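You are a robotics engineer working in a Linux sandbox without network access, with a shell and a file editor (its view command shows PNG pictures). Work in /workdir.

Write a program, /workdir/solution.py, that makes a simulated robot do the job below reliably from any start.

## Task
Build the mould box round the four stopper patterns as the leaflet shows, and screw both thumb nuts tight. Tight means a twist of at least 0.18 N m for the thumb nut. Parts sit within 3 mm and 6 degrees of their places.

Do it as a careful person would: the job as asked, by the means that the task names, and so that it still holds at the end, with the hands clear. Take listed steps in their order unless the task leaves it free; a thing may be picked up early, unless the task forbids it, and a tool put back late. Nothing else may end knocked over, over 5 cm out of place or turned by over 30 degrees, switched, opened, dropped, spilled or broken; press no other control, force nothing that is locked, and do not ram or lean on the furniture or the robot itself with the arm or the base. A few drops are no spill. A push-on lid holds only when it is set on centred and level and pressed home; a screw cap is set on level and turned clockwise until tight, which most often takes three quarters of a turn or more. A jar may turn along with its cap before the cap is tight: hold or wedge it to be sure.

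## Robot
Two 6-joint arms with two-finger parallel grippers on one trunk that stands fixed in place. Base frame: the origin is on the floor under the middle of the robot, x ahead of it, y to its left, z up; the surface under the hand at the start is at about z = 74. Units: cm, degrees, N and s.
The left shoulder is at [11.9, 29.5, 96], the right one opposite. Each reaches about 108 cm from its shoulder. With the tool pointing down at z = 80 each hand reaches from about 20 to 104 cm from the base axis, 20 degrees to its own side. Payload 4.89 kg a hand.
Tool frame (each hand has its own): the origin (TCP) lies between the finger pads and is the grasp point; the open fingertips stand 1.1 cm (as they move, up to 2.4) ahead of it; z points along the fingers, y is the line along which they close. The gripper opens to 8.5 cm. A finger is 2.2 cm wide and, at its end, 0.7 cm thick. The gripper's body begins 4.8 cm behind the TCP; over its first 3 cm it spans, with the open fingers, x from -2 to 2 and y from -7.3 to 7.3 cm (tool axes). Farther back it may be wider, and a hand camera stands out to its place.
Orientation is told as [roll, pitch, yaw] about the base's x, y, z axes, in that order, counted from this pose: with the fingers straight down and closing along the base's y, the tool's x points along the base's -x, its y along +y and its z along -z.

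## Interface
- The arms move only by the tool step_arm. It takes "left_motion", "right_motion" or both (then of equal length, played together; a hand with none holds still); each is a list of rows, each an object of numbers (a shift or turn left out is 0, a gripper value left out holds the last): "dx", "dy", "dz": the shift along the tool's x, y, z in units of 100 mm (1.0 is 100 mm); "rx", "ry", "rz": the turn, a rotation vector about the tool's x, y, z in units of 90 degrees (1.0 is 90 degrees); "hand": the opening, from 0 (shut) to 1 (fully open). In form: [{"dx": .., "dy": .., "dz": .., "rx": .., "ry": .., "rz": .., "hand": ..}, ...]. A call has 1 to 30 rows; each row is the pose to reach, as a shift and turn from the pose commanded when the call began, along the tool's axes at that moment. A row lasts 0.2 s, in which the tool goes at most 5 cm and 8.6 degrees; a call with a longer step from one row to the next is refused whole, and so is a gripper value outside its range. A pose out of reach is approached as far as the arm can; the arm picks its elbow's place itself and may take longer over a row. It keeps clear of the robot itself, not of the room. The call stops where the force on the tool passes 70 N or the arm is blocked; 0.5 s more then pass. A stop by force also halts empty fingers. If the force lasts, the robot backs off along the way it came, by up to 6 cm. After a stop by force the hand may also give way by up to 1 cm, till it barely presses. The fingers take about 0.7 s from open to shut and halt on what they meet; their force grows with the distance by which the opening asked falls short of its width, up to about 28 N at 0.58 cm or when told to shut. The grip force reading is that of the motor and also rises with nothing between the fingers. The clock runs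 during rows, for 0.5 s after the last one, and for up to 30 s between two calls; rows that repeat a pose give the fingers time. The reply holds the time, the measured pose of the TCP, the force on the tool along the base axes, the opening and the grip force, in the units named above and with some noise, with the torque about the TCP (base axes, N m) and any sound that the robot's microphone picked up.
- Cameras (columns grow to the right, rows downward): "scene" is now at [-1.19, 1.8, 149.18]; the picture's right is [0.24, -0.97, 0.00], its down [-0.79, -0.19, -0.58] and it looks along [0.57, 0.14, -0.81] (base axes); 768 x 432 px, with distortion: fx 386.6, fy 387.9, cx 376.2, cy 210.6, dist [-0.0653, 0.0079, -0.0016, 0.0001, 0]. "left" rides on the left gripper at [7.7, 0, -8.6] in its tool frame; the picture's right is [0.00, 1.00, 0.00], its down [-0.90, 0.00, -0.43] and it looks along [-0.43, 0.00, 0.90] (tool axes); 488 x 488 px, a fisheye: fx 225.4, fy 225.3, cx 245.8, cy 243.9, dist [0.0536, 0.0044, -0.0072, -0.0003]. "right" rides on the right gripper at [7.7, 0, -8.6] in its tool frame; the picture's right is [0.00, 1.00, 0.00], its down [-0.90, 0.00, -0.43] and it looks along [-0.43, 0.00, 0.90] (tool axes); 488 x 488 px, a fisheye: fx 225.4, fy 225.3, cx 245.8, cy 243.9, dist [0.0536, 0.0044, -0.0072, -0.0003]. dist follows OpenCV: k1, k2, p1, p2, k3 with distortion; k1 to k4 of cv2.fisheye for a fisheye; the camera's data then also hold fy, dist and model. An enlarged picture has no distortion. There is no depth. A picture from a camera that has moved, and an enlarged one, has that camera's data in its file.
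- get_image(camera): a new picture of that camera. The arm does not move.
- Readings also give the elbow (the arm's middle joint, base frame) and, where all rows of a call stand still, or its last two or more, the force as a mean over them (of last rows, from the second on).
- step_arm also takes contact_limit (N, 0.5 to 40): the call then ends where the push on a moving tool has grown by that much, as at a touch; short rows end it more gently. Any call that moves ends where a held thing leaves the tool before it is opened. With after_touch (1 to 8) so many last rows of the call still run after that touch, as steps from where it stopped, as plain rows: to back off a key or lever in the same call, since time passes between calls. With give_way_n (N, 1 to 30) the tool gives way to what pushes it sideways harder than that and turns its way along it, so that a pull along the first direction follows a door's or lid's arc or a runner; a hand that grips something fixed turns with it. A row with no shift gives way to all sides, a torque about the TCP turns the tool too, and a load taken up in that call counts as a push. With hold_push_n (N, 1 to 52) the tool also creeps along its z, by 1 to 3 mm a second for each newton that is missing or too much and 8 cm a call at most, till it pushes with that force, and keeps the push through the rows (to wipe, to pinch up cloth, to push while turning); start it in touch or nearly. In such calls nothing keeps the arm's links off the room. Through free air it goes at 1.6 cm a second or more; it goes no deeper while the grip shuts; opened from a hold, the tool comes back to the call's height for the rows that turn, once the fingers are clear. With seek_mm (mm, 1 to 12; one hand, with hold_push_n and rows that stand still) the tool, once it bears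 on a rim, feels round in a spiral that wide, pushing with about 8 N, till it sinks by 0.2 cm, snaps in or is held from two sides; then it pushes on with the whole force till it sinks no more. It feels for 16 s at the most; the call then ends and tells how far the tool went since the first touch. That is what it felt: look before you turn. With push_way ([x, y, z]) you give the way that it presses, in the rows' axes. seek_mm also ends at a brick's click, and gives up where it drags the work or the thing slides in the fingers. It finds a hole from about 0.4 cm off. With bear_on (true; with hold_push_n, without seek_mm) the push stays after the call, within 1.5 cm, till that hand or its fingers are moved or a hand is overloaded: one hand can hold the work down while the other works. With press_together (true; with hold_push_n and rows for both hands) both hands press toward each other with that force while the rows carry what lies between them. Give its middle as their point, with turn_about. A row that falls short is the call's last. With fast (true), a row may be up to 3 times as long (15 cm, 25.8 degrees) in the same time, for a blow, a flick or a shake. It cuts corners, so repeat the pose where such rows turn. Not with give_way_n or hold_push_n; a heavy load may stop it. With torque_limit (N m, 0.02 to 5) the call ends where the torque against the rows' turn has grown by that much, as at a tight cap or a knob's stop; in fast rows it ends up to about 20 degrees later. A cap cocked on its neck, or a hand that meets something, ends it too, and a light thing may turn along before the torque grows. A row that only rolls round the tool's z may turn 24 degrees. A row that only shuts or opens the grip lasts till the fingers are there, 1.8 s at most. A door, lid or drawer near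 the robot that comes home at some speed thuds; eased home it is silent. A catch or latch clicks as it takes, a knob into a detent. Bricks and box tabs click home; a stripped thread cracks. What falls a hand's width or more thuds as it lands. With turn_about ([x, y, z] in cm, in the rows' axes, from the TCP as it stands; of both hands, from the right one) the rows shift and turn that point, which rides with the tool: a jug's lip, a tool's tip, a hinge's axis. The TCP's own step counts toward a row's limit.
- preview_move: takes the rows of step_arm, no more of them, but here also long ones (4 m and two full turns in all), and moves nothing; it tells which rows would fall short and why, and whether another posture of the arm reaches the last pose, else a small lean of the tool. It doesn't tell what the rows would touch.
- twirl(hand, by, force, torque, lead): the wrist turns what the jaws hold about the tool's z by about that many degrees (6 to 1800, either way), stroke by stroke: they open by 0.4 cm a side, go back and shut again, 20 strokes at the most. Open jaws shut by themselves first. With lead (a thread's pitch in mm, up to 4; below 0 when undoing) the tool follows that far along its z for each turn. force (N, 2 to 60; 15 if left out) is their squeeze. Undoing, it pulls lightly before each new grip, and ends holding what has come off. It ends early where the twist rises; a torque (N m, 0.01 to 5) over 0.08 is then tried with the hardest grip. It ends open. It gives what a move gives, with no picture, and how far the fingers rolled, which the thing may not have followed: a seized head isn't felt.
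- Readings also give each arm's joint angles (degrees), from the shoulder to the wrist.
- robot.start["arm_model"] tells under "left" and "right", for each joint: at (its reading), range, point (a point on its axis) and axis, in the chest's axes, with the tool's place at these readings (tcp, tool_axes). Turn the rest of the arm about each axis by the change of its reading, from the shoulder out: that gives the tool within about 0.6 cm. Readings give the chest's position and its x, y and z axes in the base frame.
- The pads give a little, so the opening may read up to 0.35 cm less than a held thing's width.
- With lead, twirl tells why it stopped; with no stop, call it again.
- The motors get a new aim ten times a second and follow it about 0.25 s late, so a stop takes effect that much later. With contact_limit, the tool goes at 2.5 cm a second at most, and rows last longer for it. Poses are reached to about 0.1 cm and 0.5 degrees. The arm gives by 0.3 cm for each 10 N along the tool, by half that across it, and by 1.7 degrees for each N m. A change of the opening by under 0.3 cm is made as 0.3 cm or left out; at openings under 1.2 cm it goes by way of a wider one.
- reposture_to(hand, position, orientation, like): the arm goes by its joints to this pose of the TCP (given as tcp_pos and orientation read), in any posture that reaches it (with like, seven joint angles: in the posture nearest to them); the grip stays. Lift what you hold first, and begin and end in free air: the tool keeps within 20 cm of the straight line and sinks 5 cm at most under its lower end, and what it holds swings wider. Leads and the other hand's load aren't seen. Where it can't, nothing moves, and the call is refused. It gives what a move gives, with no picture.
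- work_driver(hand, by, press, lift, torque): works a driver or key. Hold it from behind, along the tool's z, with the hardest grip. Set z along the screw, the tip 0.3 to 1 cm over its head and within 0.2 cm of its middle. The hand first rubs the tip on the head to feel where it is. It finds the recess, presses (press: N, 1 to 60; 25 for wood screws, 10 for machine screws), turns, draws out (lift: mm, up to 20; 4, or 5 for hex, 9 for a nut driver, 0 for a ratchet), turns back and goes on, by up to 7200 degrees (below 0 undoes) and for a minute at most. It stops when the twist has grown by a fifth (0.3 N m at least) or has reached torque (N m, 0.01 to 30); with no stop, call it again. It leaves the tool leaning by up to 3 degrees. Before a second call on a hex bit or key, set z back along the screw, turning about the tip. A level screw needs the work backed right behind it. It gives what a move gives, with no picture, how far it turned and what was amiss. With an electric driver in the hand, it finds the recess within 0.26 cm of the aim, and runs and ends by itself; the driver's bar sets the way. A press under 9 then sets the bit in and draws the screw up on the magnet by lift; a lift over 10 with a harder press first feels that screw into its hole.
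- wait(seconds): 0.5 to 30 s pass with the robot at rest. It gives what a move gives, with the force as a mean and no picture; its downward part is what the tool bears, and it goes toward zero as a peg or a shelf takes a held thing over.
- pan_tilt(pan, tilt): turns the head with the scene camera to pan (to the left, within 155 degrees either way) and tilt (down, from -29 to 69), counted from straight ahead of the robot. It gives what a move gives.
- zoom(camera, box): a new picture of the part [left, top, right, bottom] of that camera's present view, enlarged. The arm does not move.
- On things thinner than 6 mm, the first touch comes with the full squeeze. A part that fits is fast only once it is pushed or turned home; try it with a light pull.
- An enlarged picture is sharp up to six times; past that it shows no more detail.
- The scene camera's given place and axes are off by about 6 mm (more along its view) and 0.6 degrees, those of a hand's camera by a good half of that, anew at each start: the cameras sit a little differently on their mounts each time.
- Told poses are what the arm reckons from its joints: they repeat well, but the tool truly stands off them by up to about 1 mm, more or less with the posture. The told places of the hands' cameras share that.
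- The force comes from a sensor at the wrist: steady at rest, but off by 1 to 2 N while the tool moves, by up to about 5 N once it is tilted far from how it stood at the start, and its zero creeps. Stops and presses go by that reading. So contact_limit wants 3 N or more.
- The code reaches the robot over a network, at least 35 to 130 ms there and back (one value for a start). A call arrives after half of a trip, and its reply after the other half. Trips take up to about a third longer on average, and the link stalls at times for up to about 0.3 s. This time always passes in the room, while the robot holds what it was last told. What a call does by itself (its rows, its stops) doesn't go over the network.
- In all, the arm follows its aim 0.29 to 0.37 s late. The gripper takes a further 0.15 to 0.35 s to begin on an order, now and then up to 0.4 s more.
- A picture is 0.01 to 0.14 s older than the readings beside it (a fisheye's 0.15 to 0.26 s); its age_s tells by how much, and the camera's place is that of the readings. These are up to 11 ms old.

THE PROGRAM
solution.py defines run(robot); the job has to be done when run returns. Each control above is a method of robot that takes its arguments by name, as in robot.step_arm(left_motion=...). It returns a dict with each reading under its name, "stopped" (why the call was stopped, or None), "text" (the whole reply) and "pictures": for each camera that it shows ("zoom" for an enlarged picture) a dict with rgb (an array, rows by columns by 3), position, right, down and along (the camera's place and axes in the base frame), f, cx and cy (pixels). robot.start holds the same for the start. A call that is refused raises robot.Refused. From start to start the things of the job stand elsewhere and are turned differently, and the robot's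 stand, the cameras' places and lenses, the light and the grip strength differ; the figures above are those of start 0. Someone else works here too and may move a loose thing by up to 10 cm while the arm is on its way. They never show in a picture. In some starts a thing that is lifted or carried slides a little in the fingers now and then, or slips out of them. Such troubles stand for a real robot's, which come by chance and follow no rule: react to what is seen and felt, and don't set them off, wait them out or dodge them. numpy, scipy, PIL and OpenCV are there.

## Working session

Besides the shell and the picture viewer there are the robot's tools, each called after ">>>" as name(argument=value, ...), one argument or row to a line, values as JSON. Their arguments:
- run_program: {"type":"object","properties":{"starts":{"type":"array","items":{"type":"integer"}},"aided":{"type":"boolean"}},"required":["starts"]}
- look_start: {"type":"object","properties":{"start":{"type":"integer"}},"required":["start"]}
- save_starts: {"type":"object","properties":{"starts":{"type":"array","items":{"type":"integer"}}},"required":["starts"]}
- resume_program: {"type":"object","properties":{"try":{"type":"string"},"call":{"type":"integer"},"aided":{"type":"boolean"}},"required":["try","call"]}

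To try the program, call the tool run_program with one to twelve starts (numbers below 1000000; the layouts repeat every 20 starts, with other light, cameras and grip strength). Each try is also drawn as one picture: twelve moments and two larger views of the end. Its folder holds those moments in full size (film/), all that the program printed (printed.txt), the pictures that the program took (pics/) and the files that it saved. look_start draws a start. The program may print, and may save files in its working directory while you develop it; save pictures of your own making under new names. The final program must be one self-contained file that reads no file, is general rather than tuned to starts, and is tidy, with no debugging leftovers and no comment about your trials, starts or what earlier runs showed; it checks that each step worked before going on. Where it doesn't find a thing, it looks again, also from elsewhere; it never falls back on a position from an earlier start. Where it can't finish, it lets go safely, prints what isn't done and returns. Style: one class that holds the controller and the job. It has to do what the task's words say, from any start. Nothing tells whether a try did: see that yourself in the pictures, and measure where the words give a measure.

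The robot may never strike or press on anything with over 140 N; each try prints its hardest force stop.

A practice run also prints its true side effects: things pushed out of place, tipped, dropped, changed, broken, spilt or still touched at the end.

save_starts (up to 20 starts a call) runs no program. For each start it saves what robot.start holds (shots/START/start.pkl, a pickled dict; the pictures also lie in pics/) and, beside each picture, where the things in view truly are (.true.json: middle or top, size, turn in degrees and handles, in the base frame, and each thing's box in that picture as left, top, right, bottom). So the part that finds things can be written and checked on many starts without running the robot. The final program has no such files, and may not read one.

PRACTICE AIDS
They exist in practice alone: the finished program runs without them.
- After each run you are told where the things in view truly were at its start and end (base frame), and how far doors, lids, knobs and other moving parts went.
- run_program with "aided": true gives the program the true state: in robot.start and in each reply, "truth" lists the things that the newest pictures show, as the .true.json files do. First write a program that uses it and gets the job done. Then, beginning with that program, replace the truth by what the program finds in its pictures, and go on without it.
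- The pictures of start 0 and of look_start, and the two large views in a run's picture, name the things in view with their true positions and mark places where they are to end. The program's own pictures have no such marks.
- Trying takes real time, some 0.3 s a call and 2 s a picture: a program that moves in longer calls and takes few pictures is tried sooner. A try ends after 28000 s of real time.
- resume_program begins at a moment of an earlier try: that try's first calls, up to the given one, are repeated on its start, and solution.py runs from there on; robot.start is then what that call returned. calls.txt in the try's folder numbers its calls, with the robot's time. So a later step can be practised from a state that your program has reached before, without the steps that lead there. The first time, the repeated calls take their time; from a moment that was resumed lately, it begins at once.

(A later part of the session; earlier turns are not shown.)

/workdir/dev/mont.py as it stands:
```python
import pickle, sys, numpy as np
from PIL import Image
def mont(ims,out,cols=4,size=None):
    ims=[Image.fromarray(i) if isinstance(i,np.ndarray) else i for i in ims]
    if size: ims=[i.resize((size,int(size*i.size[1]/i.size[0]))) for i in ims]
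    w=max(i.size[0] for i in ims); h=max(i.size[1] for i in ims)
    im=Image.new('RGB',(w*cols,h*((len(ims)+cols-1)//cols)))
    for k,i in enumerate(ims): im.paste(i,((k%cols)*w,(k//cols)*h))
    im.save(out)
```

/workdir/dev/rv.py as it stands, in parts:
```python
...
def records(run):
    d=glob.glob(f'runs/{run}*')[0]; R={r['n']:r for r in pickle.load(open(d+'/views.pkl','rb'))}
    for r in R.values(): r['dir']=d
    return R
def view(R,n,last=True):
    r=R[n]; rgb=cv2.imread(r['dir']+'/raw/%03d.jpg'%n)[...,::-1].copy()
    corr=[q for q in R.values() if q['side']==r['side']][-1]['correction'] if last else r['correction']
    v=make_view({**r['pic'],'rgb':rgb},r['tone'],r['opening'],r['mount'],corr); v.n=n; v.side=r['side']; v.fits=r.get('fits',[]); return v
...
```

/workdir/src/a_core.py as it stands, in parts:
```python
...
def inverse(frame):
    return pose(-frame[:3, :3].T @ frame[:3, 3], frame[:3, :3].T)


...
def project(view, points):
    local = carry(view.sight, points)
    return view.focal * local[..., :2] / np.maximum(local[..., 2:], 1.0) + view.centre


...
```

```bash
cd /workdir && cat src/b_job.py
```

```text
# ---------------------------------------------------------------------- the job

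SURVEY_LANES = {"left": (54, 34, 14), "right": (-42, -23, -4)}
SURVEY_STOPS = ((44, 0), (61, 0), (77, 0), (80, 20))    # x and lean
SURVEY_Z = 108.0
CLEAR_Z = TABLE + 11.5      # over every loose thing
TIGHT = 0.26                # N m
PITCH = 1.0                 # mm


class MouldBuilder:
    """The controller of the two arms, and the job that it does with them.

    One arm works at a time while the other is parked. A step that goes wrong raises
    RuntimeError, or LookupError where a thing is not where it was seen last."""

    def __init__(self, robot):
        self.robot, self.now = robot, robot.start
        self.side = None
        self.lens = {side: robot.start["pictures"][side] for side in SIDES}
        self.mount = {side: inverse(self.tool(side)) @ camera_pose(self.lens[side]) for side in SIDES}
        self.correction = {side: np.zeros(6) for side in SIDES}
        self.tone = {side: np.array([0.19, -0.18, 4.5]) for side in SIDES}
        self.plate = self.rack = self.height = self.held = None
        self.seats, self.parts = [], []

    # ------------------------------------------------------------------ moving

    def tool(self, side=None):
        side = side or self.side
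        axes = Rotation.from_euler("xyz", self.now[f"{side}_orientation"], degrees=True).as_matrix()
        return pose(self.now[f"{side}_tcp_pos"], axes @ TOOL_DOWN)

    def opening(self):
        return self.now[f"{self.side}_gripper_width"]

    def step(self, shifts, opening=None, **options):
        """One call of step_arm, with a row for each pose in the tool's frame."""
        rows = [dict(zip(("dx", "dy", "dz", "rx", "ry", "rz"),
                         np.r_[shift[:3, 3] / 10, turn_vector(shift) / 90].tolist())) for shift in shifts]
        if opening is not None:
            rows[0]["hand"] = float(np.clip(opening / WIDE_OPEN, 0, 1))
        self.now = self.robot.step_arm(**{f"{self.side}_motion": rows}, **options)
        dev.step(self, len(rows), opening, options)  # DEV
        if self.held and abs(self.opening() - self.held.kind.width) > 0.3:
            kind, self.held = self.held.kind, None
            raise LookupError(f"the {kind.name} slipped out of the fingers")
        return self.now["stopped"]

    def follow(self, path, opening=None, rest=0, **options):
        """Takes the tool through the poses and rests at the last. Tells why it stopped short, if so."""
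        path = list(path) + [path[-1]] * rest
        while path:
            path[:1] = between(self.side, self.tool(), path[0], stride=4.9)
            shifts = list(takewhile(lambda shift: np.linalg.norm(turn_vector(shift)) < 165,
                                    (inverse(self.tool()) @ tool for tool in path[:30])))
            stopped = self.step(shifts, opening, **options)
            if stopped:
                return stopped
            if np.linalg.norm((self.tool() - path[len(shifts) - 1])[:3, 3]) > 1.5:
                return "it fell short"
            del path[:len(shifts)]
        return None

    def move(self, goal, stride=4.0, **options):
        return self.follow([pulled_in(self.side, tool) for tool in between(self.side, self.tool(), goal, stride)],
                           **options)

    def settle(self, goal):
        """Takes out what is left of the way to a pose close by."""
        for _ in range(3):
            miss = inverse(self.tool()) @ goal
            if np.hypot(*miss[:2, 3]) < 0.03 and np.linalg.norm(turn_vector(miss)) < 0.3 and abs(miss[2, 3]) < 0.1:
                break
            if self.move(goal, stride=0.3, rest=1, contact_limit=6):
                raise RuntimeError("the hand touched something while it lined up")

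    def set_opening(self, opening):
        self.step([pose()], opening)

    def known_solids(self, but=None):
        things = [(part.kind, part.pose) for part in self.parts if part is not but]
        if self.rack is not None:
            things.append((RACK, self.rack))
        return [solid for kind, frame in things for solid in placed(kind, frame)] + self.built_solids() + placed(
            PLATE, self.plate)

    def built_solids(self):
        return placed(STUDS, self.plate) + [solid for seat in self.seats if seat.filled
                                            for solid in placed(seat.kind, self.plate @ seat.pose)]

    def travel(self, goal, opening=None):
        """Goes up, across and down to a pose by the lowest way that keeps off everything."""
        points = hand_points(round(max(self.opening(), opening or 0) + 0.3))
        if self.held:
            points = np.vstack([points] + [edge_points(solid) for solid in placed(self.held.kind, self.held.grip)])
        if self.height is None:
            path = route(self.side, self.tool(), goal, SURVEY_Z, 0)
        else:
            path = best_route(relief(self.height, self.known_solids()), self.side, self.tool(), goal, points)
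        stopped = self.follow(path, opening, rest=3)
        if stopped:
            raise RuntimeError(f"the {self.side} arm was stopped on its way: {stopped}")

    def park(self):
        self.travel(hand_pose((42, 62 * SIDES[self.side], SURVEY_Z), 0))

    def take_turn(self, side):
        if self.side not in (None, side):
            self.park()
        self.side = side

    # ------------------------------------------------------------------ looking

    def look(self, point, radius):
        """An enlarged view from the working hand of what lies within radius of a point."""
        lens = self.lens[self.side]
        x, y, z = carry(inverse(self.tool() @ self.mount[self.side]), point)
        angle = np.arctan2(np.hypot(x, y), z)
        middle = (lens["cx"], lens["cy"]) + lens["f"] * angle * np.array([x, y]) / max(np.hypot(x, y), 1e-6)
        half = int(np.clip(lens["f"] * np.arctan2(radius, np.linalg.norm([x, y, z])), 41, 125))
        left, top = (int(np.clip(place, half + 40, len(lens["rgb"]) - half - 40)) - half for place in middle)
        box = [left, top, left + 2 * half, top + 2 * half]
        picture = self.robot.zoom(camera=self.side, box=box)["pictures"]["zoom"]
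        tone = table_tone(picture["rgb"])
        if tone is not None:
            self.tone[self.side] = tone
        view = make_view(picture, self.tone[self.side], self.opening(), self.mount[self.side],
                         self.correction[self.side])
        dev.picture(self, view, picture)  # DEV
        return view

    def scan(self, side):
        """Views of the arm's half of the table."""
        self.take_turn(side)
        views = []
        for lane, y in enumerate(SURVEY_LANES[side]):
            for x, lean in SURVEY_STOPS[::-1] if lane % 2 else SURVEY_STOPS:
                if self.move(hand_pose((x, y, SURVEY_Z), 0, lean), opening=WIDE_OPEN, rest=1) is None:
                    views.append(self.look((x + 3 + 0.8 * lean, y, TABLE), 30))
        return views

    def survey(self):
        """Finds the plate, the loose parts and all else that stands on the table."""
        views = {}
        for side in SIDES:
            self.take_turn(side)
            self.travel(hand_pose((SURVEY_STOPS[0][0], SURVEY_LANES[side][0], SURVEY_Z), 0))
            views[side] = self.scan(side)
        everything = views["left"] + views["right"]
        self.find_plate(everything)
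        if not self.seats:
            for side in reversed(SIDES):
                self.calibrate(side)
                for view in views[side]:
                    view.sight = inverse(view.told @ nudge(self.correction[side]))
            self.seats = make_seats(read_rings(everything, self.plate))
        wanted = Counter(seat.kind.name for seat in self.seats if not seat.filled)
        self.parts = find_parts(everything, wanted, placed(PLATE, self.plate))
        self.rack = find_rack(self.parts, self.rack)
        self.height = carve(everything, self.known_solids())
        dev.survey(self)  # DEV

    def find_plate(self, views):
        found = candidates(views, PLATE, 4)
        if not self.seats:
            scores = [ring_colours(views, frame).max(0).min() for frame in found]
        else:
            found = [frame @ upright(0, 0, 0, 180 * (abs(wrap(yaw_of(frame) - yaw_of(self.plate))) > 90))
                     for frame in found]
            fits = [fit(views, PLATE, frame, (1, 1, 0, 0, 0, 3), search=0.8) for frame in found]
            found, scores = [frame for frame, _ in fits], [support for _, support in fits]
        if max(scores, default=0) < 0.2:
            raise LookupError("the base plate was not found")
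        self.plate = found[int(np.argmax(scores))]

    def calibrate(self, side):
        """Finds how the hand's camera sits, from views of the plate at several turns and places."""
        self.take_turn(side)
        middle, views = carry(self.plate, (0, 0, DECK)), []
        heading = np.degrees(np.arctan2(middle[1] - 42 * SIDES[side], middle[0] - 6)) + 12 * SIDES[side]
        for turned, shift in ((-135, (0, 0, 33)), (-45, (0, 6, 30)), (0, (4, -8, 33)), (0, (-6, 4, 24)),
                              (45, (0, -6, 30)), (135, (0, 0, 33))):
            tool = hand_pose(middle + turn((0, 0, heading + turned)) @ shift, heading + turned)
            if self.move(tool, rest=3) is None:
                views.append(hide(self.look(middle, 15), placed(STUDS, self.plate)))
        self.move(raised(self.tool(), SURVEY_Z - self.tool()[2, 3]))
        correction, plate, support = calibrate(views, self.plate)
        dev.log("calibrated", side, correction, plate[:2, 3], yaw_of(plate), support)  # DEV
        if support < 0.6:
            raise LookupError("the base plate could not be measured")
        self.correction[side], self.plate = correction, plate

    def measure(self, part):
        """Measures a loose part from where the hand is, and gives the view."""
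        kind = part.kind
        view = self.look(carry(part.pose, (0, 0, kind.height / 2)), max(6.5, kind.half[0] + 2))
        quality, frame = confirm([view], kind, part.pose, slack=1.0)
        loose = 0.6 * (kind is FUNNEL)
        lean = 3 * (kind in (LONG_WALL, SHORT_WALL))
        frame, support = fit([view], kind, frame, (0.5, 0.5, loose, lean, 0, 8 * bool(kind.fold)), search=0.35)
        dev.fit(self, "part", view, kind, part.pose, frame, quality, support)  # DEV
        if quality < 0.35 or support < 0.4:
            raise LookupError(f"the {kind.name} is not where it was")
        part.pose = frame
        return view

    def measure_plate(self, seat):
        """Measures the plate from over a seat."""
        solids = self.built_solids() + (placed(self.held.kind, self.tool() @ self.held.grip) if self.held else [])
        middle = carry(self.plate, (0.6 * seat.pose[0, 3], 0.6 * seat.pose[1, 3], DECK))
        view = hide(self.look(middle, 14), solids)
        level = upright(*self.plate[:2, 3], TABLE, yaw_of(self.plate))
        frame, support = fit([view], PLATE, level, (0.5, 0.5, 0.1, 0, 0, 2), search=0.5)
        dev.fit(self, "plate", view, PLATE, self.plate, frame, 0, support)  # DEV
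        if support < 0.5:
            raise LookupError("the base plate is not where it was")
        self.plate = frame

    def measure_held(self, guess):
        """How the held part sits in the tool's frame, as the hand's camera sees it."""
        kind = self.held.kind
        view = self.look(carry(self.tool() @ guess, (0, 0, kind.height / 2)), max(4.0, kind.half[0] + 1))
        frame, support = fit([view], kind, view.tool @ guess, (0.4, 0.1, 0.4, 0.5, 6, 0.5), search=0.3)
        dev.fit(self, "held", view, kind, view.tool @ guess, frame, 0, support)  # DEV
        return inverse(view.tool) @ frame, support

    def check_grip(self):
        """Follows up a slide of the held part in the fingers."""
        seen, support = self.measure_held(self.held.seen)

    # ------------------------------------------------------------------ planning

    def place_options(self, seat, side, lean):
        """The poses on the plate, each with its grip, in which the arm can seat the part."""
        options = []
        for angle in seat.turns if seat.roomy or not lean else ():
            spot = seat.pose @ upright(0, 0, 0, angle)
            pinch = pinch_pose(seat.kind, lean, seat.aside * spot[1, 0])
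            tool = self.plate @ spot @ pinch
            if reachable(side, tool) and reachable(side, raised(tool, seat.depth + 4)):
                options.append((strain(side, tool), spot, pinch))
        return sorted(options, key=lambda option: option[0])

    def plan(self, seat, parts):
        """The part, the arm and the grip that have the most room. Without a spot, that arm
        cannot seat the part so and has to set it down nearer first."""
        kind, plans = seat.kind, []
        points = hand_points(round(kind.width + 1.4, 1))
        for part in parts:
            ranges = relief(self.height, self.known_solids(but=part))
            for lean, side in product((0, 15, -15, 30, -30, 45, -45), SIDES):
                if lean and plans and min(plan.cost for plan in plans) < abs(lean) / 10:
                    break
                cost, spot, pinch = (self.place_options(seat, side, lean) or [(6, None, pinch_pose(kind, lean))])[0]
                if spot is None and kind.fold == 180:
                    continue
                for angle in np.arange(0, 360, kind.fold or 15):
                    frame = upright(*part.pose[:3, 3], yaw_of(part.pose) + angle)
                    tool = frame @ pinch
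                    if reachable(side, tool) and reachable(side, raised(tool, 4)):
                        room = arm_clearance(ranges, side, tool, points)
                        plans.append(SimpleNamespace(
                            part=part, side=side, angle=angle, pinch=pinch, spot=spot, room=room, lean=lean,
                            cost=cost + strain(side, tool) + abs(lean) / 10 + 0.3 * (side != self.side)
                            + crowding(room) + 3 * part.misses))
        if not plans:
            raise LookupError(f"no {kind.name} is within reach")
        return min(plans, key=lambda plan: plan.cost)

    def free_spot(self):
        """A pose on the bare table, within easy reach of both arms, to set the held part down at."""
        ranges, spots = relief(self.height, self.known_solids()), []
        points = hand_points(round(self.held.kind.width + 1.4, 1))
        for x, y in product(range(38, 76, 3), range(-27, 28, 3)):
            room = clearance(ranges, np.array([[x, y, TABLE]]))[0]
            far = max(np.hypot(x - 6, y - 42), np.hypot(x - 6, y + 42))
            for yaw in range(0, 360, 45) if room > 4 and far < 86 else ():
                frame = upright(x, y, TABLE, yaw)
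                tool = frame @ inverse(self.held.grip)
                if reachable(self.side, tool):
                    spots.append((crowding(arm_clearance(ranges, self.side, tool, points) - 2) - min(room, 8) / 2
                                  + strain(self.side, tool) + gap(tool, self.tool()) / 100, frame))
        if not spots:
            raise RuntimeError("there is no room on the table to set the part down")
        return min(spots, key=lambda spot: spot[0])[1]

    # ------------------------------------------------------------------ handling

    def fetch(self, seat):
        """Picks up a part for the seat, and gives the plan that it went by."""
        kind = seat.kind
        parts = [part for part in self.parts if part.kind is kind]
        for _ in range(4):
            plan = self.plan(seat, parts)
            dev.log("plan", kind.name, plan.side, plan.part.pose[:3, 3], "angle", plan.angle, "lean", plan.lean, "room", plan.room, "cost", plan.cost, "direct", plan.spot is not None)  # DEV
            part, parts, before = plan.part, [plan.part], plan.part.pose
            tool = upright(*before[:3, 3], yaw_of(before) + plan.angle) @ plan.pinch
            self.take_turn(plan.side)
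            self.travel(raised(tool, CLEAR_Z + 2.4 - tool[2, 3]), opening=kind.width + 1.4)
            self.measure(part)
            change = inverse(before) @ part.pose
            if gap(before, part.pose) < 0.7 and abs(yaw_of(change)) < 8:
                break
        else:
            raise LookupError(f"the {kind.name} did not stay in its place")
        waist = carry(part.pose, (0, 0, kind.waist))
        frame = upright(*waist[:2], part.pose[2, 3], yaw_of(part.pose) + plan.angle)
        tool = frame @ plan.pinch
        if self.move(raised(tool, 1.0), stride=1.0, contact_limit=6) or self.move(
                tool, stride=0.25, rest=1, contact_limit=6):
            part.misses += 1
            raise LookupError(f"the fingers met something on their way to the {kind.name}")
        self.settle(tool)
        self.set_opening(0)
        if abs(self.opening() - kind.width) > 0.25:
            part.misses += 1
            raise LookupError(f"the fingers missed the {kind.name}")
        grip = inverse(plan.pinch)
        grip[[0, 2], 3] = (inverse(self.tool()) @ frame)[[0, 2], 3]
        self.parts.remove(part)
        self.held = SimpleNamespace(kind=kind, grip=grip, seen=grip)
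        self.held.seen, _ = self.measure_held(grip)
        if self.move(raised(self.tool(), 3), stride=0.6, contact_limit=20):
            raise RuntimeError(f"the {kind.name} is stuck")
        return plan

    def release(self):
        """Opens the fingers a little and draws them straight up."""
        self.held = None
        self.set_opening(self.opening() + 0.8)
        self.move(raised(self.tool(), 3), stride=0.6)

    def set_down(self):
        """Stands the held part on a free spot of the table."""
        kind, frame = self.held.kind, self.free_spot()
        self.travel(raised(frame, CLEAR_Z - TABLE) @ inverse(self.held.grip))
        self.check_grip()
        tool = frame @ inverse(self.held.grip)
        if not self.move(raised(tool, 0.7), stride=1.0, contact_limit=6):
            self.move(raised(tool, -0.6), stride=0.08, contact_limit=4)
        self.parts.append(SimpleNamespace(kind=kind, pose=frame, quality=1.0, misses=0))
        self.release()

    def deliver(self, seat, spot):
        """Takes the held part to its seat and lowers it in."""
        def goal():
            return self.plate @ spot @ inverse(self.held.grip)

        self.travel(raised(goal(), CLEAR_Z + 0.5 - TABLE - spot[2, 3]))
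        self.measure_plate(seat)
        self.check_grip()
        self.settle(raised(goal(), self.tool()[2, 3] - goal()[2, 3]))
        if self.move(raised(goal(), seat.depth + 0.8), stride=1.0, rest=3, contact_limit=6):
            raise RuntimeError(f"the {seat.kind.name} met something over its seat")
        self.measure_plate(seat)
        self.check_grip()
        self.settle(raised(goal(), seat.depth + 0.4))
        if seat.kind is NUT:
            self.screw_on(seat, goal())
        else:
            self.insert(seat, goal())

    def insert(self, seat, goal):
        def left():
            return self.tool()[2, 3] - goal[2, 3]

        stopped = self.move(raised(goal, max(seat.depth - 0.6, 0.3)), stride=0.08, contact_limit=5)
        if not stopped and left() > 0.8:
            stopped = self.move(raised(goal, 0.5), stride=0.3, contact_limit=10)
        if not stopped:
            self.move(raised(goal, -0.6), stride=0.08, contact_limit=8)
        dev.log("touch: left", left(), "of", seat.depth)  # DEV
        if left() > seat.depth - 0.3:
            self.step([pose()] * 5, hold_push_n=10, seek_mm=3)
            dev.log("sought: left", left())  # DEV
        self.step([pose()] * 6, hold_push_n=10)
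        dev.log("pressed: left", left(), "off", (inverse(goal) @ self.tool())[:3, 3])  # DEV
        if left() > 0.3:
            raise RuntimeError(f"the {seat.kind.name} did not go home")
        self.release()

    def screw_on(self, seat, goal):
        def left():
            return self.tool()[2, 3] - goal[2, 3]

        self.move(raised(goal, seat.depth - 1.0), stride=0.08, contact_limit=4)
        dev.log("touch: left", left(), "of", seat.depth)  # DEV
        self.step([nudge((0, 0, 0, 0, 0, angle)) for angle in range(10, 121, 10)], hold_push_n=4)
        dev.log("turned: left", left())  # DEV
        self.held = None
        for _ in range(5):
            self.now = self.robot.twirl(hand=self.side, by=1080, force=15, torque=TIGHT, lead=PITCH)
            dev.step(self, 0, None, "twirl")  # DEV
            dev.log("twirled: left", left())  # DEV
            if self.now["stopped"]:
                break
        self.move(raised(self.tool(), 3), stride=0.6)

    def inspect(self, seat):
        """Tells whether the part sits in its seat."""
        self.move(raised(self.tool(), 6), rest=3, opening=WIDE_OPEN * 0.6)
        frame = self.plate @ seat.pose
        view = self.look(carry(frame, (0, 0, seat.kind.height / 2)), max(5.0, seat.kind.half[0] + 2))
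        seen, support = fit([view], seat.kind, frame, (0.3, 0.3, 0.3, 2, 2, 2 * bool(seat.kind.fold)))
        dev.fit(self, "seated", view, seat.kind, frame, seen, 0, support)  # DEV
        return True

    def install(self, seat):
        """Fills a seat, starting over where something goes wrong."""
        for _ in range(5):
            try:
                plan = self.fetch(seat)
                if plan.spot is None:
                    self.set_down()
                    continue
                self.deliver(seat, plan.spot)
                seat.filled = self.inspect(seat)
                if seat.filled:
                    return
            except (RuntimeError, LookupError) as trouble:
                dev.log("TROUBLE", repr(trouble))  # DEV
                raise  # DEV
        raise RuntimeError(f"the {seat.kind.name} could not be put in")

    def run(self):
        for side in SIDES:
            self.take_turn(side)
        self.park()
        self.survey()
        for seat in self.seats:
            dev.log("=====", seat.kind.name, seat.pose[:2, 3])  # DEV
            self.install(seat)
        self.park()


def run(robot):
    dev.run(MouldBuilder, robot)  # DEV
    return  # DEV
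    MouldBuilder(robot).run()
```

```bash
cd /workdir && cat src/dev.py && cat dev/rv.py && cat dev/ov.py && ls dev runs && nproc && free -g
```

```text
import os, pickle, time, traceback
class Dev:
    def __init__(s):
        s.f=None; s.n=0; s.calls=0; s.t0=time.time(); s.pics=[]
    def fmt(s,a):
        if isinstance(a,np.ndarray): return np.array2string(a,precision=2,suppress_small=True,separator=',',max_line_width=200).replace(' ','')
        if isinstance(a,(float,np.floating)): return '%.2f'%a
        return str(a)
    def log(s,*a):
        if s.f is None: s.f=open('log.txt','w'); os.makedirs('ov',exist_ok=True); os.makedirs('raw',exist_ok=True)
        print(*[s.fmt(x) for x in a],file=s.f,flush=True)
    def step(s,b,n,opening,options):
        s.calls+=1; r=b.now; h=b.side; s.truth=r.get('truth',getattr(s,'truth',None))
        head=r['text'].split('time:')[0].strip().replace('\n',' ')
        s.log('   .',s.calls,h[0],'t%.0f'%r['time'],'n%d'%n,options or '',np.array(r[h+'_tcp_pos']),np.array(r[h+'_orientation']),'F',np.array(r[h+'_ft_force']),'M',np.array(r[h+'_moment']),'w',r[h+'_gripper_width'],r[h+'_gripper_force'],'STOP '+str(r['stopped']) if r['stopped'] else '',head if (r['stopped'] or options=='twirl' or len(head)>60) else '', *[f'{k}={v}' for k,v in r.items() if 'sound' in k or 'heard' in k])
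    def picture(s,b,view,picture):
        s.calls+=1; s.n+=1; view.n=s.n
        if s.f is None: s.log('start')
        cv2.imwrite('raw/%03d.jpg'%s.n,picture['rgb'][...,::-1],[cv2.IMWRITE_JPEG_QUALITY,96])
        s.pics.append(dict(n=s.n,call=s.calls,side=b.side,pic={k:v for k,v in picture.items() if k!='rgb'},tone=b.tone[b.side],opening=b.opening(),mount=b.mount[b.side],correction=b.correction[b.side]))
    def fit(s,b,tag,view,kind,before,after,quality,support):
        d=inverse(before)@after
        s.log('  fit',tag,'#%d'%view.n,kind.name,after[:3,3],'yaw',yaw_of(after),'d',d[:3,3],turn_vector(d),'q',float(quality),'sup',float(support))
        s.pics[-1].setdefault('fits',[]).append(dict(tag=tag,kind=kind.name,before=before,after=after,free=np.packbits(view.free>0)))
        im=(255*(view.rgb/255.)**.75*(.6+.4*view.free[...,None])).astype(np.uint8)
        for u in project(view,carry(after,trace(view,kind,after)[0])):
            if 0<=u[0]<487 and 0<=u[1]<487: im[int(round(u[1])),int(round(u[0]))]=(0,255,255)
        cv2.putText(im,'%d %s %s q%.2f s%.2f'%(view.n,tag,kind.name,quality,support),(4,16),0,.5,(255,255,0))
        cv2.imwrite('ov/%03d_%s.jpg'%(view.n,tag),im[...,::-1],[cv2.IMWRITE_JPEG_QUALITY,93])
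    def survey(s,b):
        s.log('survey plate',b.plate[:2,3],yaw_of(b.plate),' '.join('%s%.2f(%.0f,%.0f)'%(p.kind.name[:3],p.quality,*p.pose[:2,3]) for p in b.parts))
        im=cv2.applyColorMap(np.clip(b.height*8+(b.height>0)*30,0,255).astype(np.uint8),cv2.COLORMAP_TURBO); im[footprint(b.known_solids())]=255
        cv2.imwrite('ov/%03d_map.png'%s.n,im[::-1,::-1])
    def run(s,cls,robot):
        b=cls(robot)
        try: b.run()
        except Exception as e:
            s.log(traceback.format_exc()); print('EXC',repr(e))
        s.log('END filled',sum(x.filled for x in b.seats),'calls',s.calls,'real',time.time()-s.t0,'sim',b.now['time'])
        print('filled',sum(x.filled for x in b.seats))
        pickle.dump(s.pics,open('views.pkl','wb'))
dev=Dev()
import sys,pickle,time,glob,json; sys.path[:0]=['src','dev']
from a_core import *
import a_core
from mont import mont
np.set_printoptions(precision=2,suppress=True,linewidth=200)
KINDS={k.name:k for k in LOOSE_KINDS+[PLATE]}
def records(run):
    d=glob.glob(f'runs/{run}*')[0]; R={r['n']:r for r in pickle.load(open(d+'/views.pkl','rb'))}
    for r in R.values(): r['dir']=d
    return R
def view(R,n,last=True):
    r=R[n]; rgb=cv2.imread(r['dir']+'/raw/%03d.jpg'%n)[...,::-1].copy()
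    corr=[q for q in R.values() if q['side']==r['side']][-1]['correction'] if last else r['correction']
    v=make_view({**r['pic'],'rgb':rgb},r['tone'],r['opening'],r['mount'],corr); v.n=n; v.side=r['side']; v.fits=r.get('fits',[]); return v
def draw(v,kind,T,im=None,col=(0,255,255)):
    im=(255*(v.rgb/255.)**.75).astype(np.uint8) if im is None else im
    p,n,o=trace(v,kind,T)
    for u in project(v,carry(T,p)):
        if 0<=u[0]<im.shape[1]-1 and 0<=u[1]<im.shape[0]-1: im[int(round(u[1])),int(round(u[0]))]=col
    return im
def classes(v):
    out=np.zeros(v.rgb.shape,np.float32)
    for c,col in dict(table=(90,60,40),white=(255,255,255),black=(255,0,255),red=(255,0,0),green=(0,255,0),blue=(0,0,255),yellow=(255,255,0),orange=(255,128,0)).items():
        s=colour_score(v,c)[...,None]; out=out*(1-s)+s*np.array(col)
    return (out*(0.3+0.7*v.free[...,None])).astype(np.uint8)
import sys,glob; sys.path.insert(0,'dev')
from mont import mont
from PIL import Image
run=sys.argv[1]; fs=[]
for a in sys.argv[2:]:
    r=run
    if ':' in a: r,a=a.split(':')
    d=glob.glob(f'runs/{r}*')[0]
    if '-' in a and a[0].isdigit(): ns=range(int(a.split('-')[0]),int(a.split('-')[1])+1)
    elif a.isdigit(): ns=[int(a)]
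    else: fs+=sorted(glob.glob(f'{d}/{a}')); continue
    for n in ns: fs+=sorted(glob.glob(f'{d}/ov/{n:03d}_*')) or glob.glob(f'{d}/raw/{n:03d}.jpg')
import os
size=int(os.environ.get('S',400)); cols=int(os.environ.get('C',4))
mont([Image.open(f).convert('RGB') for f in fs],'view/a.png',cols=min(cols,len(fs)),size=size)
dev:
cal.pkl
cal0.npy
cal0.py
dims.py
e1.py
e2.py
e3.py
e4.py
e5.py
lib0.py
mont.py
off.py
ov.py
rect.py
rv.py
t.py
t1.py
t2.py
t3.py
t4.py
t5.py

runs:
002_start0
003_start0
004_start0
005_start0
006_start0
007_start20
007_start21
007_start25
007_start29
007_start30
007_start32
007_start35
007_start36
009_start0
2
               total        used        free      shared  buff/cache   available
Mem:               3           0           3           0           0           3
Swap:              0           0           0
```

```bash
cd /workdir && tail -n +60 runs/009_start0/log.txt | cut -c1-230 | head -120; ls runs/009_start0; cat runs/009_start0/printed.txt | head
```

```text
  fit held #38 drum pattern [64.6,33.85,73.98] yaw -0.01 d [0.01,0.16,-0.05] [-0.27,0.42,-0.01] q 0.00 sup 0.89
   . 92 l t136 n6 {'contact_limit': 20} [64.48,33.67,81.17] [0.1,0.4,0.] F [-0.3,-0.3,-0.5] M [0.05,-0.01,-0.02] w 2.65 27.60  
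   . 93 l t140 n15  [53.68,10.26,90.19] [0.3,-0.1,-59.4] F [-0.2,0.4,-0.3] M [-0.05,0.,0.01] w 2.65 28.10  
  fit plate #39 base plate [51.19,14.58,74.03] yaw 120.40 d [-0.02,-0.03,0.03] [0.,-0.,-0.] q 0.00 sup 0.98
  fit held #40 drum pattern [53.76,10.32,86.04] yaw -59.42 d [-0.04,-0.,0.11] [-0.19,-1.41,-0.] q 0.00 sup 0.97
   . 96 l t141 n2 {'contact_limit': 6} [53.75,10.28,90.19] [-0.1,0.,-59.9] F [-0.2,0.2,-0.3] M [-0.02,0.,-0.01] w 2.65 27.50  
   . 97 l t142 n2 {'contact_limit': 6} [53.74,10.28,90.18] [-0.1,0.,-59.4] F [-0.5,0.2,-0.1] M [-0.02,-0.03,0.] w 2.65 27.60  
   . 98 l t147 n12 {'contact_limit': 6} [53.76,10.22,81.85] [-0.1,0.,-59.9] F [-0.3,-0.5,0.] M [0.06,-0.02,0.] w 2.65 28.00  
  fit plate #41 base plate [51.22,14.52,74.05] yaw 120.39 d [-0.06,-0.,0.02] [0.,-0.,-0.01] q 0.00 sup 1.00
  fit held #42 drum pattern [53.8,10.25,77.71] yaw -59.93 d [-0.04,-0.,0.1] [-0.17,-1.31,-0.] q 0.00 sup 0.96
   . 101 l t148 n3 {'contact_limit': 6} [53.62,10.18,81.34] [-0.1,0.,-59.4] F [-0.4,-0.1,0.5] M [0.01,-0.04,0.01] w 2.65 28.20  
   . 102 l t149 n2 {'contact_limit': 6} [53.85,10.25,81.44] [-0.1,0.,-59.4] F [-0.4,0.1,-0.3] M [-0.02,-0.04,-0.01] w 2.65 28.10  
   . 103 l t150 n2 {'contact_limit': 6} [53.75,10.24,81.44] [0.4,-0.1,-59.9] F [-0.5,0.1,-0.4] M [-0.01,-0.06,0.01] w 2.65 28.10  
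   . 104 l t154 n14 {'contact_limit': 5} [53.74,10.13,80.38] [-0.2,0.,-59.4] F [-0.3,-0.2,0.3] M [0.02,-0.04,0.02] w 2.65 28.00  
   . 105 l t157 n13 {'contact_limit': 8} [53.76,10.14,80.01] [-0.1,0.,-59.4] F [-0.2,-0.6,1.2] M [0.04,-0.06,0.02] w 2.65 27.70 STOP stopped in row 11 (left hand): the force on the tool changed by as much as was asked; the command
touch: left 0.06 of 1.05
   . 106 l t158 n6 {'hold_push_n': 10} [53.76,10.12,80.] [0.,0.1,-60.] F [-2.7,0.3,10.] M [0.17,0.01,0.04] w 2.65 27.60  
pressed: left 0.05 off [-0.07,-0.04,-0.05]
   . 107 l t160 n1  [53.75,10.13,80.] [-0.1,0.,-60.] F [-0.3,-0.3,0.5] M [0.06,-0.03,0.02] w 3.53 0.10  
   . 108 l t162 n6  [53.71,10.15,82.65] [-0.1,0.,-60.] F [-0.3,-0.4,-0.3] M [0.06,-0.03,-0.02] w 3.53 0.00  
   . 109 l t164 n5  [53.68,10.12,88.69] [-0.1,0.,-60.] F [-0.4,-0.1,-0.7] M [0.02,-0.06,0.] w 5.12 0.10  
  fit seated #43 drum pattern [53.79,10.21,75.91] yaw 120.39 d [0.08,-0.04,0.16] [0.07,-0.15,-0.] q 0.00 sup 0.99
===== pointed pattern [-1.7,0.]
plan pointed pattern left [34.9,1.4,74.] angle 315 lean 0 room 6.75 cost 0.08 direct True
   . 111 l t166 n10  [34.95,1.35,87.83] [0.4,0.1,-45.] F [-0.1,0.1,-0.6] M [-0.02,0.01,0.] w 3.99 0.10  
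  fit part #44 pointed pattern [34.98,1.47,74.] yaw 0.00 d [0.09,0.07,0.] [0.,-0.,0.] q 0.88 sup 0.99
   . 113 l t171 n9 {'contact_limit': 6} [34.89,1.44,78.96] [-0.3,0.,-45.] F [-0.1,-0.1,-0.1] M [-0.01,0.,0.01] w 3.99 0.00  
   . 114 l t172 n5 {'contact_limit': 6} [35.03,1.47,77.98] [0.1,-0.2,-45.] F [-0.5,0.,0.3] M [0.,-0.06,0.02] w 3.99 0.00  
   . 115 l t174 n2 {'contact_limit': 6} [35.03,1.47,77.99] [0.1,-0.3,-45.] F [-0.6,-0.3,-0.1] M [0.04,-0.07,0.02] w 3.99 0.00  
   . 116 l t175 n2 {'contact_limit': 6} [34.92,1.41,77.99] [-0.1,0.4,-45.] F [-0.1,0.1,0.3] M [0.,0.01,0.01] w 3.99 0.00  
   . 117 l t176 n2 {'contact_limit': 6} [35.01,1.56,78.01] [-0.1,0.4,-45.] F [-0.6,-0.2,0.5] M [0.02,-0.09,0.01] w 3.99 0.10  
   . 118 l t177 n1  [35.01,1.56,78.04] [-0.3,0.,-45.] F [-0.5,-0.4,0.8] M [0.03,-0.08,0.01] w 2.69 28.30  
  fit held #45 pointed pattern [35.13,1.58,74.02] yaw -45.01 d [0.09,0.17,0.04] [-0.25,-0.73,-0.] q 0.00 sup 0.91
   . 120 l t179 n6 {'contact_limit': 20} [35.,1.53,81.04] [-0.3,0.,-45.] F [-0.6,-0.1,-0.8] M [-0.01,-0.06,-0.01] w 2.69 27.90  
   . 121 l t182 n13  [52.01,13.16,90.1] [0.1,0.,-59.5] F [-0.7,-0.4,-0.6] M [0.05,-0.09,0.02] w 2.60 28.00  
  fit plate #46 base plate [51.17,14.56,74.05] yaw 120.40 d [0.06,0.03,0.01] [-0.,0.,0.01] q 0.00 sup 1.00
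  fit held #47 pointed pattern [52.1,13.08,86.13] yaw -59.44 d [0.06,-0.05,0.03] [-1.09,-1.3,0.01] q 0.00 sup 0.52
   . 124 l t184 n2 {'contact_limit': 6} [52.03,13.05,90.11] [0.1,0.,-59.5] F [-0.6,-0.6,-0.9] M [0.07,-0.06,0.] w 2.60 27.70  
   . 125 l t185 n2 {'contact_limit': 6} [52.01,13.14,90.09] [0.1,0.,-59.5] F [-0.6,-0.4,-0.4] M [0.06,-0.06,0.01] w 2.60 27.80  
   . 126 l t190 n12 {'contact_limit': 6} [51.96,13.13,81.66] [0.1,0.,-59.5] F [-0.4,0.1,0.2] M [-0.03,-0.04,0.01] w 2.60 27.90  
  fit plate #48 base plate [51.2,14.55,74.05] yaw 120.40 d [-0.02,-0.03,-0.01] [0.,-0.,-0.01] q 0.00 sup 1.00
  fit held #49 pointed pattern [52.06,13.09,77.69] yaw -59.44 d [0.03,-0.05,0.04] [-1.07,-0.8,0.02] q 0.00 sup 0.53
   . 129 l t191 n3 {'contact_limit': 6} [51.96,13.13,81.22] [0.1,0.,-59.5] F [-0.3,0.1,0.3] M [-0.03,-0.04,0.01] w 2.60 27.50  
   . 130 l t192 n2 {'contact_limit': 6} [52.07,13.16,81.21] [-0.4,0.2,-60.] F [-0.6,0.1,0.1] M [-0.02,-0.08,0.] w 2.60 27.70  
   . 131 l t194 n2 {'contact_limit': 6} [52.11,13.04,81.31] [0.1,0.,-59.5] F [-0.3,-0.1,-0.5] M [0.02,-0.03,0.] w 2.60 27.50  
   . 132 l t197 n14 {'contact_limit': 5} [52.06,13.2,80.3] [0.4,0.,-59.5] F [2.8,0.7,0.7] M [0.05,-0.18,0.02] w 2.60 28.00  
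   . 133 l t200 n14 {'contact_limit': 8} [52.09,13.18,79.83] [0.2,0.,-59.5] F [0.9,0.2,1.4] M [-0.02,-0.11,0.01] w 2.60 27.40 STOP stopped in row 11 (left hand): the force on the tool changed by as much as was asked; the commanded
touch: left 0.04 of 1.05
   . 134 l t202 n6 {'hold_push_n': 10} [52.07,13.16,79.81] [0.5,0.,-59.5] F [0.4,1.5,10.1] M [0.11,-0.16,0.02] w 2.60 27.90  
pressed: left 0.02 off [0.02,0.04,-0.02]
   . 135 l t203 n1  [52.06,13.16,79.82] [0.6,0.,-59.5] F [-0.5,0.1,0.2] M [-0.03,-0.05,0.01] w 3.44 0.10  
   . 136 l t205 n6  [51.98,13.15,82.4] [-0.2,-0.3,-59.5] F [-0.7,-0.3,-0.2] M [0.06,-0.08,0.] w 3.44 0.00  
   . 137 l t207 n5  [51.98,13.18,88.42] [-0.2,-0.3,-59.5] F [-0.2,-0.2,-0.3] M [0.04,-0.02,0.] w 5.12 0.10  
  fit seated #50 pointed pattern [51.94,13.18,76.22] yaw 120.40 d [0.15,0.06,0.47] [0.08,1.52,0.] q 0.00 sup 0.96
===== faceted pattern [1.7,0.]
plan faceted pattern left [35.,-18.11,74.] angle 270 lean 0 room 7.65 cost 1.28 direct True
   . 139 l t210 n13  [34.94,-18.07,87.82] [0.1,0.2,-72.3] F [0.2,0.1,0.] M [-0.02,0.03,0.] w 4.03 0.10  
  fit part #51 faceted pattern [35.09,-18.11,74.] yaw 15.82 d [0.08,-0.02,-0.] [-0.,0.,-2.18] q 0.93 sup 1.00
   . 141 l t214 n9 {'contact_limit': 6} [35.08,-18.13,79.43] [0.,-0.1,-73.8] F [0.,-0.2,0.1] M [0.04,0.02,0.02] w 4.03 0.10  
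   . 142 l t216 n6 {'contact_limit': 6} [35.05,-18.13,78.39] [0.,-0.1,-74.3] F [-0.5,-0.3,0.1] M [0.06,-0.05,0.02] w 4.03 0.10  
   . 143 l t217 n2 {'contact_limit': 6} [35.06,-18.13,78.39] [0.,-0.1,-74.3] F [-0.7,-0.3,-0.1] M [0.06,-0.08,0.02] w 4.03 0.10  
   . 144 l t218 n2 {'contact_limit': 6} [35.16,-18.02,78.39] [0.,0.4,-74.3] F [-0.1,-0.2,0.] M [0.04,0.01,0.] w 4.03 0.10  
   . 145 l t220 n2 {'contact_limit': 6} [35.05,-18.15,78.39] [0.,-0.1,-73.8] F [0.,0.,-0.1] M [-0.01,0.01,-0.01] w 4.03 0.00  
   . 146 l t221 n1  [35.06,-18.16,78.41] [0.,-0.1,-73.8] F [0.3,0.1,0.3] M [-0.04,0.04,0.] w 2.60 27.50  
  fit held #52 faceted pattern [35.19,-18.28,73.65] yaw -73.77 d [0.27,0.17,-0.33] [-0.07,0.74,0.03] q 0.00 sup 0.71
   . 148 l t223 n6 {'contact_limit': 20} [35.04,-18.2,81.32] [0.,-0.1,-73.8] F [-0.5,0.4,-0.8] M [-0.05,-0.06,-0.03] w 2.60 27.80  
   . 149 l t225 n17  [39.02,-9.52,89.99] [-0.2,-0.2,-64.9] F [-0.6,-0.4,-0.3] M [0.07,-0.08,0.] w 0.00 20.00 STOP stopped in row 6 (left hand): the held thing left the tool; the commanded pose is now the measured one  heard=thud
TROUBLE LookupError('the faceted pattern slipped out of the fingers')
Traceback (most recent call last):
  File "solution.py", line 1210, in run
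    try: b.run()
         ~~~~~^^
  File "solution.py", line 1165, in run
    self.install(seat)
    ~~~~~~~~~~~~^^^^^^
  File "solution.py", line 1149, in install
    self.deliver(seat, plan.spot)
    ~~~~~~~~~~~~^^^^^^^^^^^^^^^^^
  File "solution.py", line 1082, in deliver
    self.travel(raised(goal(), CLEAR_Z + 0.5 - TABLE - spot[2, 3]))
    ~~~~~~~~~~~^^^^^^^^^^^^^^^^^^^^^^^^^^^^^^^^^^^^^^^^^^^^^^^^^^^^
  File "solution.py", line 833, in travel
    stopped = self.follow(path, opening, rest=3)
  File "solution.py", line 789, in follow
    stopped = self.step(shifts, opening, **options)
  File "solution.py", line 779, in step
    raise LookupError(f"the {kind.name} slipped out of the fingers")
LookupError: the faceted pattern slipped out of the fingers

END filled 2 calls 149 real 210.38 sim 224.80
calls.txt
film
film.png
log.txt
ov
pics
printed.txt
raw
solution.py
views.pkl
EXC LookupError('the faceted pattern slipped out of the fingers')
filled 2
```

View /workdir/start0/pics/000_scene.png

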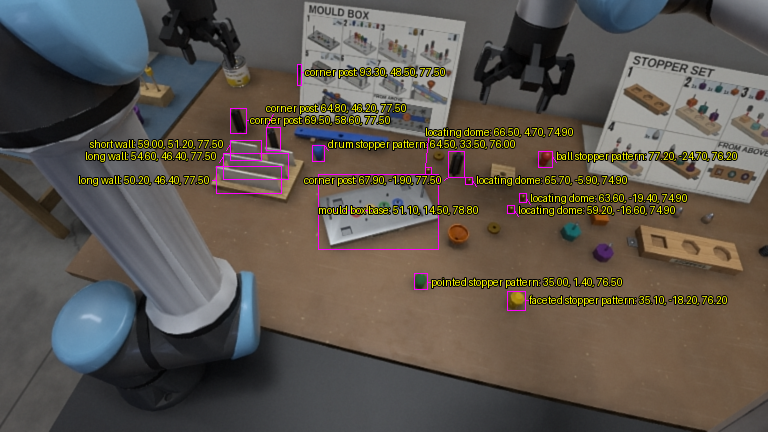

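```bash
cd /workdir && cat > dev/t6.py <<'EOF'
from rv import *
R=records('009')
ims=[]
P=np.array([93.3,48.5,77.5])
for n in range(1,25):
    v=view(R,n); u=project(v,P)
    if 20<u[0]<468 and 20<u[1]<468:
        i,j=int(u[1]),int(u[0])
        print(n,u,[round(float(t[i,j]),2) for t in v.tones],v.free[i,j],inverse(v.sight)[:3,3])
        a=np.pad((255*(v.rgb/255.)**.6).astype(np.uint8),((60,60),(60,60),(0,0)))[i:i+120,j:j+120]
        ims.append(cv2.resize(a,(360,360),interpolation=cv2.INTER_CUBIC))
from PIL import Image
mont([Image.fromarray(i) for i in ims],'view/a.png',cols=4,size=330)
for P in [(64.8,46.2,79),(69.5,58.6,79),(67.9,-1.9,79)]:
    o=[]
    for n in range(1,25):
        v=view(R,n); u=project(v,np.array(P))
        if 20<u[0]<468 and 20<u[1]<468:
            i,j=int(u[1]),int(u[0]); o.append([round(float(t[i,j]),2) for t in v.tones])
    print(P,o)
EOF
PYTHONPATH=dev python dev/t6.py
```

```text
Traceback (most recent call last):
  File "/workdir/dev/t6.py", line 1, in <module>
    from rv import *
  File "/workdir/dev/rv.py", line 2, in <module>
    from a_core import *
  File "/workdir/src/a_core.py", line 11, in <module>
    import cv2
ModuleNotFoundError: No module named 'cv2'
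```

View /workdir/view/a.png

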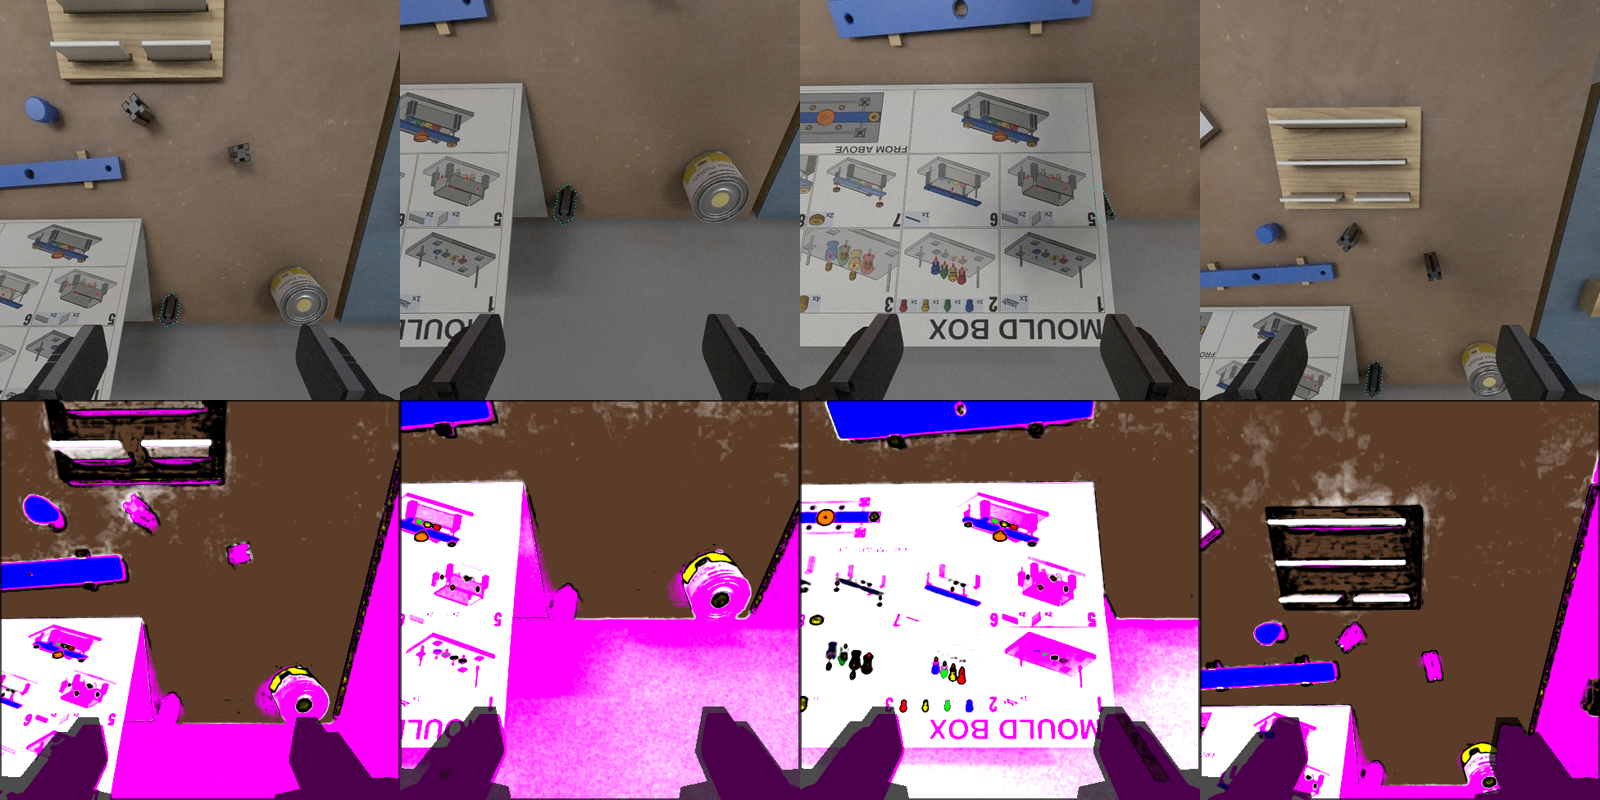

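```bash
cd /workdir && python dev/t6.py
```

```text
2 [212.1  462.32] [0.08, 0.02, -1.32] 1.0 [ 53.56  54.26 116.5 ]
3 [206.78 377.01] [0.11, -0.03, -1.16] 1.0 [ 69.44  54.24 116.5 ]
4 [201.57 248.35] [0.06, -0.07, -1.0] 1.0 [ 70.17  54.3  113.48]
5 [366.97 248.68] [0.0, -0.01, 0.59] 1.0 [ 70.    34.22 113.48]
6 [352.69 377.05] [0.03, -0.01, 0.21] 1.0 [ 69.57  34.25 116.51]
7 [338.96 463.57] [0.02, 0.09, -1.8] 1.0 [ 53.54  34.29 116.41]
10 [463.04 465.17] [-0.0, 0.02, -0.22] 0.0 [ 53.59  14.28 116.45]
(64.8, 46.2, 79) [[0.06, -0.1, -0.93], [-0.02, 0.06, -0.5], [-0.0, 0.03, 0.17], [0.02, -0.08, -1.17], [0.02, 0.09, -1.47], [0.08, -0.15, -1.88]]
(69.5, 58.6, 79) [[0.03, -0.09, -1.87], [0.02, -0.05, -1.68], [0.01, -0.02, -0.32], [0.14, -0.05, -1.33], [-0.02, 0.11, -0.73]]
(67.9, -1.9, 79) [[0.07, 0.05, -1.19], [0.02, -0.0, -1.58], [0.0, 0.05, -0.15], [0.1, -0.07, -1.02], [0.13, -0.03, -1.43], [-0.02, 0.1, -0.47], [0.12, -0.07, -1.1], [-0.05, 0.04, -0.74], [-0.01, 0.05, 0.01]]
```

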